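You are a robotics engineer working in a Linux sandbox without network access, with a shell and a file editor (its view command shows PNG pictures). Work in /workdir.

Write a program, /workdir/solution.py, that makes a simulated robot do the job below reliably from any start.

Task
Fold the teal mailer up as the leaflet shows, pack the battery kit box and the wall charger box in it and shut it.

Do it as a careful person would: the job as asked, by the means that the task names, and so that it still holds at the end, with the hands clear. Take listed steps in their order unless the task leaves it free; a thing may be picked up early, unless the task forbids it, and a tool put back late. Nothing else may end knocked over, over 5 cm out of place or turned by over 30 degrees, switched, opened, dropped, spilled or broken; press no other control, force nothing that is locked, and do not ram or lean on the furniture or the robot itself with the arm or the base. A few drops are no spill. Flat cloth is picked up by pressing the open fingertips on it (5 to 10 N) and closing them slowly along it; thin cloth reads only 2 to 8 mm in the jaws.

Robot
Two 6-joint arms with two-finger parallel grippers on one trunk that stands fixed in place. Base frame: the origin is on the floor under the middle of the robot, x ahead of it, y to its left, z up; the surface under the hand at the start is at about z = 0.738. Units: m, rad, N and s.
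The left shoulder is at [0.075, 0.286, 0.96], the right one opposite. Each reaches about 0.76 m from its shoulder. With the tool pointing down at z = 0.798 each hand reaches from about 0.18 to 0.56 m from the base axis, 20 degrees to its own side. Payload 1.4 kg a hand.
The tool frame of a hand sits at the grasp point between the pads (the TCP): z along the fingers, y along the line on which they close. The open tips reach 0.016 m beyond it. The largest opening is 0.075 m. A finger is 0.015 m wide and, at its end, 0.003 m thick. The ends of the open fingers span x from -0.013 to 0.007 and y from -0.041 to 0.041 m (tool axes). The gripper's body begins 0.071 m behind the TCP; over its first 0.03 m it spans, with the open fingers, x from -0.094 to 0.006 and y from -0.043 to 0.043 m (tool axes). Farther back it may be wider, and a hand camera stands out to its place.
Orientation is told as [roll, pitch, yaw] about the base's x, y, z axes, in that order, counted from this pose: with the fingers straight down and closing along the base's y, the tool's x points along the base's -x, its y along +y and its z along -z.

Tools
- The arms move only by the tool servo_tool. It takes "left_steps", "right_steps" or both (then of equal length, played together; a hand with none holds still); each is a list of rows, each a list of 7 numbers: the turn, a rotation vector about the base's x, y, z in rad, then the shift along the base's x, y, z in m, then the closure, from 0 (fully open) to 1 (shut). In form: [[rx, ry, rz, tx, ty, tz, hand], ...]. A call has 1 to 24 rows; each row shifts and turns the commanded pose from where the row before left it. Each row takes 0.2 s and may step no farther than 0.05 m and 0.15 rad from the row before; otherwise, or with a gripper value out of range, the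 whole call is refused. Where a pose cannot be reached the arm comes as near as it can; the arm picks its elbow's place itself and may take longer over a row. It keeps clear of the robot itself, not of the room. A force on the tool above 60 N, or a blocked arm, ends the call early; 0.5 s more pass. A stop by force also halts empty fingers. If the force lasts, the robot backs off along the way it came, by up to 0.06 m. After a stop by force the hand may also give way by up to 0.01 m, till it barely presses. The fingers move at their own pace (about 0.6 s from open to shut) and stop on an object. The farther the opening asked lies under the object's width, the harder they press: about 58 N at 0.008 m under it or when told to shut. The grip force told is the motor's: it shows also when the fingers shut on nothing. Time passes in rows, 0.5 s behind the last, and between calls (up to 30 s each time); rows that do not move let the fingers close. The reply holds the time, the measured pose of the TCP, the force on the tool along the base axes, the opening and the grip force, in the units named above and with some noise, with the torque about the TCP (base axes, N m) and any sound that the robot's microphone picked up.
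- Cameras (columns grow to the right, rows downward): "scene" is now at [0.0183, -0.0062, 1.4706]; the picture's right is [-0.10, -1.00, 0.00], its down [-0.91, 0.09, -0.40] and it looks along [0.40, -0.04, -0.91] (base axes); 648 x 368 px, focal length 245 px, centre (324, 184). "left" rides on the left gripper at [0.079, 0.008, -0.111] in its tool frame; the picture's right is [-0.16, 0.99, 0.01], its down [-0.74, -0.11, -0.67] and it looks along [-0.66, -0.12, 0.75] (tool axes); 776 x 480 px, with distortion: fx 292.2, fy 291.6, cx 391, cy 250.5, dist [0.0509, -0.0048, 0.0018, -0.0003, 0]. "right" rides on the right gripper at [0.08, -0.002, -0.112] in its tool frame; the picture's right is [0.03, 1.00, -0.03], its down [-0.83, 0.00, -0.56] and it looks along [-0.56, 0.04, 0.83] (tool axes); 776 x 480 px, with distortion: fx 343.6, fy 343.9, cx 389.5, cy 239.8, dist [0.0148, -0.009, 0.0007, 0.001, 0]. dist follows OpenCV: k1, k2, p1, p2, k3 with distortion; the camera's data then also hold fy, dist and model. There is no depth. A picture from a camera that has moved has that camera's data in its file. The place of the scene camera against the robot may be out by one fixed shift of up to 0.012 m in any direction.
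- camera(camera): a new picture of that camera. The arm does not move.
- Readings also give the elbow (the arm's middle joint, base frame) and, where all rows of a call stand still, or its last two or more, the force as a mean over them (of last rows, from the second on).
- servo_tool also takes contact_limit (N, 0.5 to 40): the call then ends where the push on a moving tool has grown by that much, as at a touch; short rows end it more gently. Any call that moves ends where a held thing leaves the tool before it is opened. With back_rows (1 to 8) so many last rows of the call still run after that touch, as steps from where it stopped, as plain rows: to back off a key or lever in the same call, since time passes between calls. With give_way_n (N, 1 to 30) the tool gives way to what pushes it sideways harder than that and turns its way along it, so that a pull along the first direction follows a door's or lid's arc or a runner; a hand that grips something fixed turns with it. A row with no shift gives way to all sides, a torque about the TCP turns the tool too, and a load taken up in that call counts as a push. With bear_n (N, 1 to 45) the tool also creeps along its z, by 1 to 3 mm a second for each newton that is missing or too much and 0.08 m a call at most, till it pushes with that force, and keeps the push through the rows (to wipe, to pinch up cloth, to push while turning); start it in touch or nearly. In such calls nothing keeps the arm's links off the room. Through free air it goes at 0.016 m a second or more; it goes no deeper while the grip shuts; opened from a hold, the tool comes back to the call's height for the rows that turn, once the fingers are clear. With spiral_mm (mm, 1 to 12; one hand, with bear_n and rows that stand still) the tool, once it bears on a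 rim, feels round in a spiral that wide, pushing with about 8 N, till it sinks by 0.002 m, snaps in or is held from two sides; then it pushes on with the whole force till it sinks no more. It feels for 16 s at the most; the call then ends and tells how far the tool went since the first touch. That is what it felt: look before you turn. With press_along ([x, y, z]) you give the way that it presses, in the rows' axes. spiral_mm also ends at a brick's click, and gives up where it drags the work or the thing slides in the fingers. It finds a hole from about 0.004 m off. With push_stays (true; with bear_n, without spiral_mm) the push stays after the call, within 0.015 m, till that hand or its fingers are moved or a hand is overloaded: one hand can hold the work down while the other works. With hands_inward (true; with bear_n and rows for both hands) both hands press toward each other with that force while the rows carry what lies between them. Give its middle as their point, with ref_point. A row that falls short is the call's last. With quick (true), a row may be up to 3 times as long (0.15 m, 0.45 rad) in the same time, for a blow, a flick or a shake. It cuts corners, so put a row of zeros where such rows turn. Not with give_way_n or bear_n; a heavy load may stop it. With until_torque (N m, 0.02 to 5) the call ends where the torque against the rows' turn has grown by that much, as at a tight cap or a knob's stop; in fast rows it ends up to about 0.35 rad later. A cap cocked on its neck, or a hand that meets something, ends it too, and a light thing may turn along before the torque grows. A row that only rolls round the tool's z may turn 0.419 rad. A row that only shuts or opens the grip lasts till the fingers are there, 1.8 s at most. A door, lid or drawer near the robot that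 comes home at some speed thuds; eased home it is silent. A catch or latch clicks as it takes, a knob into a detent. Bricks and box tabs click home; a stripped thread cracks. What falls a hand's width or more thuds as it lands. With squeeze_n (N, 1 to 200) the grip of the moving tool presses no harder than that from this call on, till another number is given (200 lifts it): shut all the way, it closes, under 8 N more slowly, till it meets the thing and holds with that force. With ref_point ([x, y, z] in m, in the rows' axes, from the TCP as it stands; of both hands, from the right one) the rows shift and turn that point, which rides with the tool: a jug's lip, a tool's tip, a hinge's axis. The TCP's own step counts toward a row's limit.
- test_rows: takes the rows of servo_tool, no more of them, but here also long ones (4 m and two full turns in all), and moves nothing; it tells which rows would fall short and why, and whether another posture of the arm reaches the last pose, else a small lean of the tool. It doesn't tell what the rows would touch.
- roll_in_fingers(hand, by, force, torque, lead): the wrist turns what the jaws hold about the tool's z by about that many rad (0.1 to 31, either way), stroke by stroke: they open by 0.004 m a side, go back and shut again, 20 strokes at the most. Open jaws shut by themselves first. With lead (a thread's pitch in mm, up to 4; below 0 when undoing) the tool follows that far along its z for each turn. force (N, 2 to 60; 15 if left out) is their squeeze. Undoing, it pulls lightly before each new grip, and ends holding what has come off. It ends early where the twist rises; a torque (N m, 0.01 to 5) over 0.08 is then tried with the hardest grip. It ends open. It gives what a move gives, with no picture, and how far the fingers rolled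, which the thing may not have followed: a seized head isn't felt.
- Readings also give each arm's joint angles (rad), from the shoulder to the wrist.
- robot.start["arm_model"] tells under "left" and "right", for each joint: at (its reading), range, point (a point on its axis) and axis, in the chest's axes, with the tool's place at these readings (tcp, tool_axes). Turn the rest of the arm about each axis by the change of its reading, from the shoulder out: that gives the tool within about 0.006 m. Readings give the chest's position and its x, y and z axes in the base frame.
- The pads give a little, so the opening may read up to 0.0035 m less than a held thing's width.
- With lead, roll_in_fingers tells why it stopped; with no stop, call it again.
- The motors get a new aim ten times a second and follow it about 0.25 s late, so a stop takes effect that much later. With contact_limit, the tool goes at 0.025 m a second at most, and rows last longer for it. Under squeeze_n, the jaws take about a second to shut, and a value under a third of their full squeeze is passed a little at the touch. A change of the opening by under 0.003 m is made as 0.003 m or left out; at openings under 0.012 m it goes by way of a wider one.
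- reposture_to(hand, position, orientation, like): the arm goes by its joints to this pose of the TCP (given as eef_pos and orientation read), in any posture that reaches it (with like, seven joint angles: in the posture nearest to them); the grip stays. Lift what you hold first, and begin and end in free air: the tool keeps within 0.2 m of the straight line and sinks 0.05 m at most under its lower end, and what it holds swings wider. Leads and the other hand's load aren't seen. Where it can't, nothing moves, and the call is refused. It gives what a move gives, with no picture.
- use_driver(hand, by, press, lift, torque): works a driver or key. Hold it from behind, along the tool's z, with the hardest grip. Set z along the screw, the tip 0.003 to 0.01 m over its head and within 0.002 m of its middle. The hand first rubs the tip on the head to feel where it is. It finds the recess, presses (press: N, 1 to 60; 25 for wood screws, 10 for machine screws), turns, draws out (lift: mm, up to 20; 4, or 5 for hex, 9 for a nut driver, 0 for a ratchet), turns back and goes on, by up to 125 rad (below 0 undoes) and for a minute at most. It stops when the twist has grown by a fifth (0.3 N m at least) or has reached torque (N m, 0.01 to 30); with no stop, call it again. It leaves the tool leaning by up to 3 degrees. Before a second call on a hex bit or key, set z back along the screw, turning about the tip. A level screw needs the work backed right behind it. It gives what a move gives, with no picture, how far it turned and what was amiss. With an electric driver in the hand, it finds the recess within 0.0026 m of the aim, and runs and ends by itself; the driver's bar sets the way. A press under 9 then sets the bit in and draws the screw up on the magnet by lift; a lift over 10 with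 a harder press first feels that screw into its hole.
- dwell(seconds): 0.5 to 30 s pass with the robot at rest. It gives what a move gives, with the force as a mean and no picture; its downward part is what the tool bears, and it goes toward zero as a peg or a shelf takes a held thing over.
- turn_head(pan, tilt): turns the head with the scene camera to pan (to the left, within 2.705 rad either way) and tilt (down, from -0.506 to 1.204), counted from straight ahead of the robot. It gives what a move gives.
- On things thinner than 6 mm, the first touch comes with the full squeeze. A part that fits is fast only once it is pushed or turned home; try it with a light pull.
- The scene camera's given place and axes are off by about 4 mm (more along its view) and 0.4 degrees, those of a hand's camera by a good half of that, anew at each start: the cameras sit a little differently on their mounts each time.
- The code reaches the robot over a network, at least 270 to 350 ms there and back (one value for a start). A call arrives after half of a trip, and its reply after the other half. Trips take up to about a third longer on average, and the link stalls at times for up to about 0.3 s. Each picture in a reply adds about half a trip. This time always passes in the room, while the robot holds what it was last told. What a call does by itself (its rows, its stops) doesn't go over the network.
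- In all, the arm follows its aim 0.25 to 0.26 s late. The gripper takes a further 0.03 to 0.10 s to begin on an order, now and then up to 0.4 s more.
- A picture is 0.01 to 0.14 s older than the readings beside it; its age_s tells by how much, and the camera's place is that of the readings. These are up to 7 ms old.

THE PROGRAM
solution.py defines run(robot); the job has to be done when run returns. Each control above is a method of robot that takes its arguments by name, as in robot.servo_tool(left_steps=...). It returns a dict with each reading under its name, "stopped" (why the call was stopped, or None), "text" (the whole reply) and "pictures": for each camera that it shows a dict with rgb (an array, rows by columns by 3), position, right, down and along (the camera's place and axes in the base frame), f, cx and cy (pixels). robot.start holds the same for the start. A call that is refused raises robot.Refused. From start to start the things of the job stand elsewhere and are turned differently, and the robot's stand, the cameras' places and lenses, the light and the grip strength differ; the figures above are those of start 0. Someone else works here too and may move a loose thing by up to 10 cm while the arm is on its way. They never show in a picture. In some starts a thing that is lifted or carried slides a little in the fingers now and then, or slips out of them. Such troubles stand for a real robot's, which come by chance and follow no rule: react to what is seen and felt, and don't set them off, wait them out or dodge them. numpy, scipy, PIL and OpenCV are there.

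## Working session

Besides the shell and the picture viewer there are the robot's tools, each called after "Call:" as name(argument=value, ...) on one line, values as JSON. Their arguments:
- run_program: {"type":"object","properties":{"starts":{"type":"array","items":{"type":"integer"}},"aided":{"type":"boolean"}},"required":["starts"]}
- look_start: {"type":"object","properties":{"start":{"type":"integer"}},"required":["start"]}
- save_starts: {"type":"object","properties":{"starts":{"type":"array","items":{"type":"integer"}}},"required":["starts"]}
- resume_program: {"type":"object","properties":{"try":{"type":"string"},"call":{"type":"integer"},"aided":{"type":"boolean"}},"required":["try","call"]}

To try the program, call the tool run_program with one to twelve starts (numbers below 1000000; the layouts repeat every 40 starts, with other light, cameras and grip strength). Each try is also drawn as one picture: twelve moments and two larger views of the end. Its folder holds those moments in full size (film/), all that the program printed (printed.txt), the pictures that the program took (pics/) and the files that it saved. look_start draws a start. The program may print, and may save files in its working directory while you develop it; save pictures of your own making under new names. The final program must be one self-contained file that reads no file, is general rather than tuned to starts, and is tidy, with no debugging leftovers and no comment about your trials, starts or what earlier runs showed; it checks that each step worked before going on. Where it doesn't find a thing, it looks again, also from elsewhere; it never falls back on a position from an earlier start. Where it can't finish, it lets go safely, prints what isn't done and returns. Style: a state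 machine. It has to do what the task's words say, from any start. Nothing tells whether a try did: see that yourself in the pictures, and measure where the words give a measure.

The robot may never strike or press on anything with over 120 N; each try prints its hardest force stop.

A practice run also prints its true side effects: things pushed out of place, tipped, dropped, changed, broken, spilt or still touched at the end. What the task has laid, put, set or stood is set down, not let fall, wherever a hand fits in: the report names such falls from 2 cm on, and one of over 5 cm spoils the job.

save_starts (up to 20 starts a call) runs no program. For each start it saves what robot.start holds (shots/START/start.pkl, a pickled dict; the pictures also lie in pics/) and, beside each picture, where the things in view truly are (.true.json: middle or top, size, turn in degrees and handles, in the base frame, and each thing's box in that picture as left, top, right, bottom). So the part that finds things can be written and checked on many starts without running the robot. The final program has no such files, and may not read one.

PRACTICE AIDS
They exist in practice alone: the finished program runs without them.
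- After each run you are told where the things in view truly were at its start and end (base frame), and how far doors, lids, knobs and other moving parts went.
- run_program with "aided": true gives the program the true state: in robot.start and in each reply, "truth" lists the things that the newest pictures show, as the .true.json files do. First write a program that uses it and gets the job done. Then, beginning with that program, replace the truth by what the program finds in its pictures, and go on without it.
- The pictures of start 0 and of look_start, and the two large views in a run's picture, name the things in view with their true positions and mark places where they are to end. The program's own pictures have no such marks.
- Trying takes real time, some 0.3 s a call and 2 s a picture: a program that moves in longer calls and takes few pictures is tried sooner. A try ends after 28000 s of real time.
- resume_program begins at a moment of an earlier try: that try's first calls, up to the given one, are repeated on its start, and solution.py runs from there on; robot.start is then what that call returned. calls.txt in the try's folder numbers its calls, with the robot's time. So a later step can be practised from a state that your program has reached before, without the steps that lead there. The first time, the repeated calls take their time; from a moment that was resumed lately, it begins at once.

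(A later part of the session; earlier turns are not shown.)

```bash
cd /workdir && wc src/*.py && cat src/m_job.py
```

```text
    95    382   2409 src/a_math.py
   272   1800  13955 src/b_arm.py
    76    430   3603 src/c_vision.py
   160    960   7404 src/d_blank.py
   257   1487  12892 src/e_rig.py
   150   1180   9642 src/f_track.py
    73    579   4265 src/f_ucarton.py
    61    418   3729 src/f_vtable.py
   181    997   8937 src/g_plan.py
   496   3772  27912 src/h_folds.py
   131    928   7023 src/i_room.py
   612   2927  28712 src/m_job.py
   109    540   7642 src/z_dev.py
  2673  16400 138125 total


# ---------------------------------------------------------------- looking and handling

TABLE_ABOUT = 0.738


class Cramped(Trouble):
    """There is no room for a motion."""


class Moved(Trouble):
    """A thing no longer lies where it was seen."""


def hidden_creases(m):
    """The creases that can hardly be seen under a side wall that is rolled over, or that the latched sides hold fast."""
    fast = ["front", "back", "left outer", "right outer"] if all(map(m.latched, HANDS)) else []
    return fast + [name for side in HANDS if m.angles[side + " outer"] > 30 for name in side_parts(side)[1 if m.rolled(side) else 3:]]


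def doubts(m, changed=()):
    """How far the mailer may be off from what is known of it."""
    fast = [name for side in HANDS if m.latched(side) for name in (side + " outer", "front", "back")]
    creases = [0.5 if name in hidden_creases(m) else 12 if name in changed else 1.5 if name in fast else 6 if m.angles[name] > 6 else 2
               for name in NAMES[1:]]
    return spread(0.008, 0.05, creases, tilt=0.1 if 3 < m.angles["back"] < 35 else 0.002)


def track_mailer(views, states):
    """Fit the mailer to pictures after a step that was to lead it through these states, and may have stopped short."""
    changed = [name for name in NAMES[1:] if np.ptp([state.angles[name] for state in states]) > 4]

    def best(guesses, *others):
        return max([*others, *(Sighting(views, guess, doubts(guess, changed)) for guess in guesses)], key=lambda s: s.score)

    def differ(a, b):
        return np.abs(a.stack - b.stack)[:, :3, :3].max() > 0.25 or np.abs(a.place - b.place)[:3, 3].max() > 0.015

    guesses = []
    for state in states[::-1]:
        rocked = [state.lying(), state.lying(state.angles["back"])] if 3 < state.angles["back"] < 70 else [state]
        guesses += [guess for guess in rocked if all(differ(guess, other) for other in guesses)]
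    seen = best(guesses)
    for share, turn in ((0.5, 45), (0.35, 180)):
        if seen.share() < share:
            seen = best([search_mailer(views[-1], guess, turn) for guess in {states[0], states[-1]}], seen)
    for crease in NAMES[1:]:
        shares = [seen.share(name, unseen=crease not in changed) for name in NAMES if crease in (name, PANELS[name].parent)]
        if min(shares) < 0.4 and crease not in hidden_creases(seen.mailer):
            angle = seen.best_angle(crease)
            if abs(angle - seen.mailer.angles[crease]) > 7:
                seen = best([seen.mailer.bent({crease: angle})], seen)
    return best([seen.mailer])


def pairs(m, motion, hold, hands=HANDS):
    return [{hand: partial(motion, m.lying()), OTHER[hand]: partial(hold, m)} for hand in hands]


def parts(paths, first, last):
    return {path.hand: path.stops[first:last] for path in paths}


class Worker:
    """Keeps track of the mailer and the boxes, and carries motions out."""

    def __init__(self, robot):
        self.rig = Rig(robot)
        self.arms = self.rig.arms
        self.planner = Planner(self.arms)
        self.things = self.planner.things
        self.mailer = None
        self.table = None
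        self.calibrated_at = None
        self.handling = None
        self.holder = None
        self.passed = []
        self.clicked = set()
        self.filled = False

    @property
    def cartons(self):
        return [self.things[name] for name in CARTONS if name in self.things]

    def best_fit(self, choices, tries):
        """Paths for the choice of motions that fits the room best, and their lack of room."""
        fits = []
        for scatter in (0, 0.5, 0.7, 0.7)[:tries]:
            for motions in choices:
                fits.append(self.planner.fit(motions, scatter))
            paths, lack, _ = min(fits, key=lambda fit: fit[2])
            if lack < 0.004:
                break
        return paths, lack

    def plan(self, *choices, limit=0.016, tries=4):
        paths, lack = self.best_fit(choices, tries)
        if lack > limit:
            raise Cramped("there is no room for a motion")
        return paths

    def travel(self, goals, openings=None):
        """Bring the arms to these joint angles and openings, one after the other."""
        openings = dict.fromkeys(HANDS, 0.0) | (openings or {})

        def go(hand, q):
            arm = self.arms[hand]
            if np.allclose(q, arm.goal_q, atol=1e-3) and arm.opening == openings[hand]:
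                return True
            room = self.planner.lacks(self.planner.bodies(hand, arm.goal_q, openings[hand]), self.mailer).max() < 0.002
            for opening in dict.fromkeys([openings[hand]] * int(room) + [arm.opening]):
                route = self.planner.route(hand, q, opening, self.mailer)
                if route:
                    self.rig.open_to(hand, opening)
                    if not opening and not arm.cargo and arm.width > 0.0012:
                        raise Trouble("the fingers have caught something")
                    self.rig.swing({hand: route})
                    self.rig.open_to(hand, openings[hand])
                    return True
            return False

        waiting = [hand for hand, q in goals.items() if not go(hand, q)]
        if waiting and (waiting[1:] or len(goals) == 1) and not np.any(self.arms[OTHER[waiting[0]]].push):
            go(OTHER[waiting[0]], self.arms[OTHER[waiting[0]]].rest)
        if not all(go(hand, goals[hand]) for hand in waiting):
            raise Trouble("an arm finds no free way")

    def approach(self, paths):
        self.travel({path.hand: path.joints[0] for path in paths}, {path.hand: path.stops[0].opening for path in paths})

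    def follow(self, path, first=1, last=None, holder=None):
        """Go along a part of a path; the holding hand braces against the push."""
        stops = path.stops[first:last]
        cuts = [0] + [k + 1 for k, stop in enumerate(stops[:-1]) if stop.exact or stop.then] + [len(stops)]
        for a, b in zip(cuts, cuts[1:]):
            moves, end = {path.hand: stops[a:b]}, stops[b - 1]
            if holder:
                held = holder.stops[-1]
                moves[holder.hand] = [replace(held, force=held.force - np.multiply(stop.force, [0.5, 0.5, 0]))
                                      for stop in stops[a:b]]
            self.passed += [stop.mailer for stop in stops[a:b]]
            self.rig.move(moves)
            if end.then:
                getattr(self.rig, end.then)(path.hand, end)
            elif end.exact and np.any(end.force):
                self.rig.press_on(path.hand)
            elif end.exact:
                self.rig.arrive(path.hand)

    def hold(self, holder):
        self.approach([holder])
        self.check_stayed()
        self.follow(holder)
        self.holder = holder.hand

    def let_go(self, holder):
        self.holder = None
        self.rig.move({holder.hand: holder.stops[-2::-1]})

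    def withdraw(self):
        """Let go and draw each hand back along its fingers, as far as there is room."""
        holder, self.holder = self.holder, None
        for hand in sorted(HANDS, key=lambda hand: hand == holder):
            self.rig.relax(None if hand == holder else holder)
            arm = self.arms[hand]
            ways = 0.3 * EZ - 0.8 * arm.goal[:3, 2], EZ + 0.1 * EX
            for back, way in product((0.11, 0.08, 0.05, 0.025), ways) if arm.tip[2, 3] < self.planner.table + 0.25 else ():
                stop = Stop(pose(back * way) @ arm.goal, arm.opening)
                q, miss = arm.solve(stop.pose, arm.goal_q)
                bodies = self.planner.bodies(hand, q, arm.opening)
                if max(miss - 0.01, 0.015 - deck_gap(bodies[1]), self.planner.lack_between(bodies, self.planner.bodies(OTHER[hand]))) < 0.005:
                    self.rig.move({hand: [stop]})
                    break

    def find_blank(self):
        """Find the flat blank from the head; the level that it lies on tells how the head's camera sits."""
        for pan in (0.1, 0.5, -0.3):
            self.rig.call("turn_head", pan=pan, tilt=1.05)
            view = self.rig.look("scene")
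            view.cov = np.diag(np.repeat([0.002, 0.007], 3) ** 2)
            seen = Sighting([view], search_mailer(view, Mailer(pose([0.4, 0.1, TABLE_ABOUT]))), spread(0.01, 0.05, 0.1, 0.01))
            seen = Sighting([view], seen.mailer.lying(), spread(0.005, 0.02, 0.1, 0.01))
            if seen.share() > 0.55:
                self.rig.scene_fix = self.rig.scene_fix @ inv(view.pose) @ seen.cameras[0]
                view.pose = seen.cameras[0]
                self.mailer = Mailer(seen.mailer.lying().place)
                self.planner.table = self.mailer.place[2, 3] - HALF_CARD
                return view
        raise Trouble("the flat mailer is not to be seen")

    def calibrate(self):
        """Learn each arm's errors from how the flat blank looks in its camera."""
        for hand, arm in self.arms.items():
            for figures in SURVEY:
                paths, lack, _ = self.planner.fit({hand: partial(survey, self.mailer, *figures)})
                if lack > 0.005:
                    continue
                self.approach(paths)
                seen = Sighting([self.rig.look(hand)], self.mailer, spread(1e-5, 1e-5, 0.01, 1e-5, 1e-5))
                if seen.counts[0] > 50 and seen.share() > 0.55:
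                    arm.calibrate(seen.cameras[0], seen.cov[-6:, -6:])
            self.travel({hand: arm.rest})
            if len(arm.sightings) < 4:
                raise Trouble("a hand's camera does not find the mailer")
        self.calibrated_at = self.mailer.place

    def spot_cartons(self, views, sought=None):
        """Note where the boxes lie; gives the names of those that no view shows.

        Unless a box is sought, it only counts if it is seen clearly and near to where it was."""
        missing = []
        for name in CARTONS:
            known = name != sought and self.things.get(name)
            found = [(misfit, carton) for view in views for misfit, carton in search_carton(view, name, self.mailer, self.planner.table)
                     if not known or (misfit < 0.25 and np.linalg.norm(gap(known.place, carton.place)[0]) < 0.16)]
            if found:
                self.things[name] = min(found, key=lambda pair: pair[0])[1]
            else:
                missing.append(name)
        return missing

    def seek(self, name):
        """Look for a box with the hands' cameras, first where it was last seen."""
        spots = [self.things[name].place[:2, 3]] if name in self.things else []
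        for x, y in spots + [(x, y) for y in (-0.15, -0.4, 0.1, 0.4) for x in (0.35, 0.55)]:
            hand = "right" if y < 0.15 else "left"
            with suppress(Trouble):
                self.approach(self.plan({hand: partial(look_at, self.mailer, np.array([x, y, self.planner.table]), 330, 70)}))
                if name not in self.spot_cartons([self.rig.look("scene"), self.rig.look(hand)], name):
                    self.handling = None
                    return
        raise Trouble(f"the {name} is not to be found")

    def see(self):
        """See how the mailer and the boxes are now."""
        views = [self.rig.look(name) for name in (*HANDS, "scene")]
        seen = track_mailer(views, [*self.passed, self.mailer])
        if seen.share() < 0.35:
            raise Trouble("the mailer does not look as it should")
        m = seen.mailer.lying(seen.mailer.tilt * (seen.mailer.tilt > 2))
        for side in filter(m.rolled, HANDS):
            m = m.bent(dict(zip(side_parts(side), [90] * 5 if side in self.clicked else [88, 50, 105, 90, 90])))
        self.clicked = set(filter(m.latched, HANDS))
        if len(self.clicked) == 2:
            m = m.bent({"front": 90, "back": 90})
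        self.mailer = Mailer(pose((self.planner.table + HALF_CARD - m.hinge[2]) * EZ) @ m.place, m.angles)
        if not self.filled:
            self.spot_cartons(views[::-1])

    def observe(self, expected=None):
        """Step back and look."""
        self.passed.insert(0, self.mailer)
        self.mailer = expected or self.mailer
        self.approach(self.plan({hand: partial(watch, self.mailer) for hand in HANDS}, limit=0.05))
        for hand in HANDS:
            self.rig.fix_aim(hand)
        self.see()
        self.passed = []

    def check_stayed(self):
        """Make sure that nobody has moved the mailer while the arms were on their way."""
        seen = Sighting([self.rig.look("scene")], self.mailer, doubts(self.mailer))
        shift, turn = gap(self.mailer.place, seen.mailer.place)
        if len(seen.fits) > 25 and (seen.share() < 0.35 or np.linalg.norm(shift) > 0.005 or abs(turn[2]) > 0.04):
            raise Moved("the mailer has been moved")

    def begin(self, *choices):
        paths = self.plan(*choices)
        self.approach(paths[::-1])
        self.check_stayed()
        return paths

    def fold(self, motion, hold, hands=HANDS):
        """One of these hands makes the motion while the other holds the mailer."""
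        work, holder = self.plan(*pairs(self.mailer, motion, hold, hands))
        self.hold(holder)
        self.mailer = holder.stops[-1].mailer
        self.approach([work])
        self.rig.clicks, held = 0, sum(stop.held for stop in work.stops)
        try:
            self.follow(work, last=held, holder=holder)
        finally:
            if motion is fold_side:
                self.passed.append(self.mailer.bent(dict(zip(side_parts(work.hand), SPRUNG_SIDE))))
                self.clicked |= {work.hand} if self.rig.clicks else set()
            if motion is tuck_flap:
                self.passed.append(self.mailer.bent(MISSED_TUCK))
        self.let_go(holder)
        if work.stops[held:]:
            self.follow(work, held)
        self.observe(work.stops[-1].mailer)

    def flatten(self):
        """Tip the mailer back onto its base."""
        holder, = self.plan(*({hand: partial(hold_base, self.mailer)} for hand in HANDS))
        self.hold(holder)
        self.let_go(holder)
        self.observe(self.mailer.lying())

    def slide_mailer(self, spot):
        m = self.mailer.lying()
        move = spot - spot_of(m)
        way = sliding_way(m, self.table, spot_of(m) + move / max(1, abs(move[2]) / (50 * DEG)))
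        if m.angles["lid"] > 25 and self.filled:
            holds = [dict.fromkeys(HANDS, hold_rim)]
        elif any(map(m.latched, HANDS)):
            holds = [{hand: hold_wall} for hand in filter(m.latched, HANDS)]
        elif m.angles["front"] > 25:
            holds = [{hand: hold_front} for hand in HANDS]
        else:
            holds = [dict.fromkeys(HANDS, partial(hold_corner, diagonal)) for diagonal in (1, -1)]
        paths = self.begin(*({hand: partial(drag, hold, way) for hand, hold in choice.items()} for choice in holds))
        self.passed += way
        self.rig.move(parts(paths, 1, 2))
        self.rig.settle([path.hand for path in paths], 0.002, 2)
        self.rig.move(parts(paths, 2, 4))
        self.rig.slide(parts(paths, 4, -4))
        self.rig.move(parts(paths, -4, None))
        self.observe(way[-1])

    def reach_carton(self, hand, name, motion):
        """Bring the hand over a box and look at it from there; gives the path for where the box truly lies."""
        for _ in range(3):
            guess = self.things[name]
            path, = self.plan({hand: motion(guess)}, tries=1)
            self.approach([path])
            found, misfit = fit_carton(self.rig.look(hand), guess, self.mailer)
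            if misfit > 0.3:
                break
            self.things[name] = found = found.facing(guess.heading)
            if np.linalg.norm((spot_of(found) - spot_of(guess))[:2]) < 0.012 and np.cos(found.heading - guess.heading) > 0.98:
                return self.plan({hand: motion(found)}, tries=1)[0]
        raise Moved(f"the {name} has been moved")

    def grips(self, hand, carton, goals, height):
        """The box, turned the way that the hand takes it, and the first of the goals that it can be carried to."""
        def fits(end, goal, height):
            return self.planner.fit({hand: partial(shift_carton, self.mailer, goal, height, end)})[1] < 0.005

        away = unit(carton.place[:2, 3] - SHOULDER[hand])
        ends = [end for end in map(carton.facing, (carton.heading, carton.heading + np.pi))
                if end.place[:2, 0] @ away > -0.3 and fits(end, end.place, 0.02)]
        return next(((end, goal) for goal, end in product(goals, ends) if fits(end, goal, height)), None)

    def carry(self, name, goals_for, height):
        """Carry a box to the first that suits of a hand's goals; a box that can't be gripped is drawn nearer instead."""
        self.handling, carton = name, self.things[name]
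        distance = {hand: np.linalg.norm(carton.place[:2, 3] - SHOULDER[hand]) for hand in HANDS}
        for hand in sorted(HANDS, key=lambda hand: distance[hand] + 0.1 * SIDE[hand]):
            if stretch(hand, spot_of(carton)[None])[0] < 0.11:
                self.travel({OTHER[hand]: self.arms[OTHER[hand]].rest})
                if grip := self.grips(hand, carton, goals_for(hand), height):
                    self.things[name], goal = grip
                    self.move_carton(hand, name, goal, height)
                    break
        else:
            hand = min(HANDS, key=distance.get)
            self.travel({OTHER[hand]: self.arms[OTHER[hand]].rest})
            goal = nearer_spot(carton, hand, self.table, taken(self.mailer, [other for other in self.cartons if other is not carton]))
            self.follow(self.reach_carton(hand, name, lambda carton: partial(draw_carton, self.mailer, goal, carton)))
            self.things[name] = replace(carton, place=goal)
        self.seek(name)

    def move_carton(self, hand, name, goal, height):
        rig, arm = self.rig, self.arms[hand]
        path = self.reach_carton(hand, name, lambda carton: partial(shift_carton, self.mailer, goal, height, carton))
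        over, _, around, above, there = path.stops
        self.follow(path, last=3)
        rig.open_to(hand, 0, squeeze_n=7)
        carton = self.things[name]
        if abs(arm.width - carton.size[1]) > 0.008:
            raise Trouble(f"the fingers have missed the {name}")
        arm.cargo = replace(self.things.pop(name), place=inv(around.pose) @ carton.place)
        try:
            rig.move({hand: [replace(over, opening=0)]})
            self.travel({hand: path.joints[3]})
            rig.settle([hand])
            self.check_stayed()
        except Trouble:
            if abs(arm.width - carton.size[1]) < 0.008:
                self.travel({hand: path.joints[0]})
                self.set_down(hand, around, over)
            raise
        else:
            self.set_down(hand, there, above)
        finally:
            if arm.cargo:
                self.things[name], arm.cargo = replace(carton, place=pose([*arm.tip[:2, 3], self.table.z])), None

    def set_down(self, hand, there, above):
        rig, arm = self.rig, self.arms[hand]
        rig.move({hand: [there.shifted(0.012 * EZ, opening=0, exact=False)]})
        rig.settle([hand])
        rig.move({hand: [there.shifted(-0.001 * EZ, opening=0, speed=0.03)]})
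        carton, arm.cargo = arm.cargo, None
        self.things[carton.name] = replace(carton, place=there.pose @ carton.place)
        rig.open_to(hand, there.opening, squeeze_n=200)
        rig.move({hand: [above]})


# ---------------------------------------------------------------- the job

class Stuck(Exception):
    """A step has been tried too often."""


class Job(Worker):
    """A state machine. Each state checks its step against what was last seen and names the next state;
    after anything is done to the mailer, the checks begin again from the first."""

    def __init__(self, robot):
        super().__init__(robot)
        self.tries = Counter()
        self.state = "survey"

    def count(self, step, most=6):
        self.tries[step] += 1
        if self.tries[step] > most:
            raise Stuck(f"{step} did not work")

    def attempt(self, motion, hold, side=None):
        self.count(f"{side or ''} {motion.__name__}".strip().replace("_", " "))
        self.tries["sliding the mailer"] = 0
        try:
            self.fold(motion, hold, [side] if side else HANDS)
        except Cramped:
            self.shun_spot(10)
            raise
        return "clear"

    def shun_spot(self, weight):
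        self.table.snags[self.mailer.flat][tuple(spot_of(self.mailer))] += weight

    def choose_spot(self):
        """The best spot for the mailer; while it is flat, the first folds are planned there beforehand."""
        m, snags = self.mailer.lying(), self.table.snags[True]
        while (spot := tuple(best_spot(m, self.table))) not in snags and m.flat and len(snags) < 20:
            boxes, there = {name: self.things.pop(name) for name in CARTONS}, Mailer(m.place).at(*spot)
            lack = max(self.best_fit(choices, 1)[1] for choices in (pairs(there, lift_front, hold_back_middle),
                                                                    pairs(there.tipped(8), raise_front, hold_back)))
            snags[spot] = np.clip((lack - 0.005) / 0.002, 0, 4) ** 2
            self.things.update(boxes)
        return np.array(spot)

    def packed(self, carton):
        corners = apply(inv(self.mailer.place), carton.points(FLANKS))
        return bool((np.abs(corners[..., :2]) < [0.071, 0.107]).all())

    def survey(self):
        self.count("finding the things")
        self.rig.swing({hand: [arm.rest] for hand, arm in self.arms.items()})
        view = self.find_blank()
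        missing = self.spot_cartons([view])
        self.calibrate()
        for name in missing:
            self.seek(name)
        self.table = self.things["surroundings"] = Table(view, self.mailer, self.cartons)
        return "clear"

    def clear(self):
        """Put the boxes out of the way of the folding."""
        if all(map(self.mailer.latched, HANDS)):
            return "finish" if self.mailer.closed else "place"
        zone = working_zone(self.mailer, self.table, self.choose_spot())
        for carton in sorted(self.cartons, key=lambda carton: carton.place[0, 3]):
            others = taken(self.mailer, [other for other in self.cartons if other is not carton])
            spots = partial(parking_spots, carton, table=self.table, zone=zone, others=others)
            now, best = crowding(carton, [spot_of(carton), spot_of(replace(carton, place=spots("right")[0]))], zone)
            step = f"moving the {carton.name} aside"
            if now > best + (0.04 if self.tries[step] else 0.005) and self.tries[step] < 6:
                self.count(step)
                self.carry(carton.name, spots, 0.035)
                return "clear"
        return "place"

    def place(self):
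        """Slide the mailer to where both hands can work on it."""
        m = self.mailer.lying()
        spot = self.choose_spot()
        now, best = awkwardness(m, self.table, np.array([spot_of(m), spot]))
        slides, off = self.tries["sliding the mailer"], np.linalg.norm((spot - spot_of(m)) * [1, 0.6, 0.15])
        if now > best + 2 + slides ** 2 and off > 0.008 + 0.003 * slides and self.mailer.tilt < 10 and slides < 5:
            self.count("sliding the mailer")
            self.slide_mailer(spot)
            return "clear"
        if max(m.angles.values()) < 4 and np.linalg.norm(gap(self.calibrated_at, m.place)[0]) > 0.08:
            self.travel({hand: arm.rest for hand, arm in self.arms.items()})
            self.mailer = Mailer(m.place)
            self.calibrate()
        return "walls"

    def walls(self):
        angles = self.mailer.angles
        if angles["back"] < 3 and angles["front"] < 25:
            self.shun_spot(3 * (self.tries["lift front"] > 0))
            return self.attempt(lift_front, hold_back_middle)
        if self.mailer.flat:
            self.attempt(raise_front, hold_back)
            # A lid that has not come up was caught under the leaflet's edge.
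            self.table.margin += 0.012 * (self.mailer.angles["back"] < 12 and self.mailer.angles["front"] > 25)
            return "clear"
        if self.mailer.tilt > 4:
            self.count("laying the base flat")
            self.flatten()
            return "clear"
        if angles["back"] < 35:
            return self.attempt(raise_back, hold_base)
        for wall, motion, hold in (("back", crease_back, hold_side), ("front", crease_front, hold_base_rear)):
            if angles[wall] < 86 - 4 * self.tries["crease " + wall] and max(angles[f"{side} {wall} ear"] for side in HANDS) < 45:
                return self.attempt(motion, hold)
        return "ears"

    def ears(self):
        for side in HANDS:
            for ear, motion in ((" back ear", crease_back_ear), (" front ear", twist_front_ear)):
                if self.mailer.angles[side + ear] < 66 and self.mailer.angles[side + " outer"] < 20:
                    return self.attempt(motion, hold_side, side)
        return "sides"

    def sides(self):
        m = self.mailer
        tries = {side: self.tries[side + " fold side"] for side in HANDS if not m.latched(side)}
        if len(tries) == 1 and m.angles["lid"] > 3 + 2 * sum(self.tries[side + " lean lid"] for side in HANDS):
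            return self.attempt(lean_lid, hold_wall, *tries)
        for side in tries:
            outer, top, inner = (m.angles[name] for name in side_parts(side)[:3])
            edge = m.point(side + " inner", 0, SIDE[side] * 250)[2] - m.place[2, 3]
            if edge < 0.015 + 0.003 * (tries[side] - self.tries[side + " lift side"] // 2) and outer < 30:
                return self.attempt(lift_side, hold_inside, side)
            if outer < 32 and top + inner > 60:
                return self.attempt(pull_side, hold_inside, side)
        for side in tries:
            for wall, motion in (("front", stand_front), ("back", stand_back)):
                if len(tries) == 2 and m.angles[wall] < 80 and self.tries["stand " + wall] <= tries[side]:
                    return self.attempt(motion, hold_inside)
            return self.attempt(fold_side, hold_inside, side)
        return "pack"

    def pack(self):
        for carton, y in zip(self.cartons, (0.033, -0.038)):
            if not self.packed(carton):
                self.count(f"packing the {carton.name}")
                self.carry(carton.name, lambda hand: [self.mailer.place @ pose([0.002, y, HALF_CARD])], 0.09)
                return "clear"
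        self.filled = True
        for carton in self.cartons:
            del self.things[carton.name]
        return "flaps"

    def flaps(self):
        angles = self.mailer.angles
        if angles["lid"] < 25:
            for side in HANDS:
                if angles[side + " wing"] < 38:
                    return self.attempt(twist_wing, hold_wall, side)
            if angles["flap"] < 36:
                return self.attempt(twist_flap, hold_wall)
        return "shut"

    def shut(self):
        m = self.mailer
        if m.angles["lid"] < 28:
            self.count("leading the wings in")
            paths = self.begin({hand: partial(lead_wings, m) for hand in HANDS})
            self.passed += [stop.mailer for stop in paths[0].stops]
            self.rig.move(parts(paths, 1, 2))
            self.rig.settle(HANDS)
            self.rig.move(parts(paths, 2, None))
            self.observe(paths[0].stops[-1].mailer.bent({"lid": 45}))
            return "clear"
        return self.attempt(lift_lid if m.angles["lid"] > 58 and m.angles["flap"] < 80 else tuck_flap, hold_rim)

    def recover(self):
        """Let go, step back and look again."""
        self.count("recovering", 24)
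        self.withdraw()
        if not self.table:
            return "survey"
        with suppress(Trouble):
            self.see()
        self.observe()
        if self.handling:
            self.seek(self.handling)
        return "clear"

    def finish(self):
        self.travel({hand: arm.rest for hand, arm in self.arms.items()})
        return "done"

    def give_up(self):
        with suppress(Trouble):
            self.withdraw()
            if self.mailer:
                self.finish()
        return "done"

    def step(self):
        try:
            self.state = getattr(self, self.state)()
        except Stuck as why:
            print(f"Not done: {why}, so the mailer is not folded, packed and shut.")
            self.state = "give_up"
        except Trouble as why:
            print(f"In state {self.state}: {why}")
            self.state = "recover"


def run(robot):
    job = Job(robot)
    while job.state != "done":
        job.step()
```

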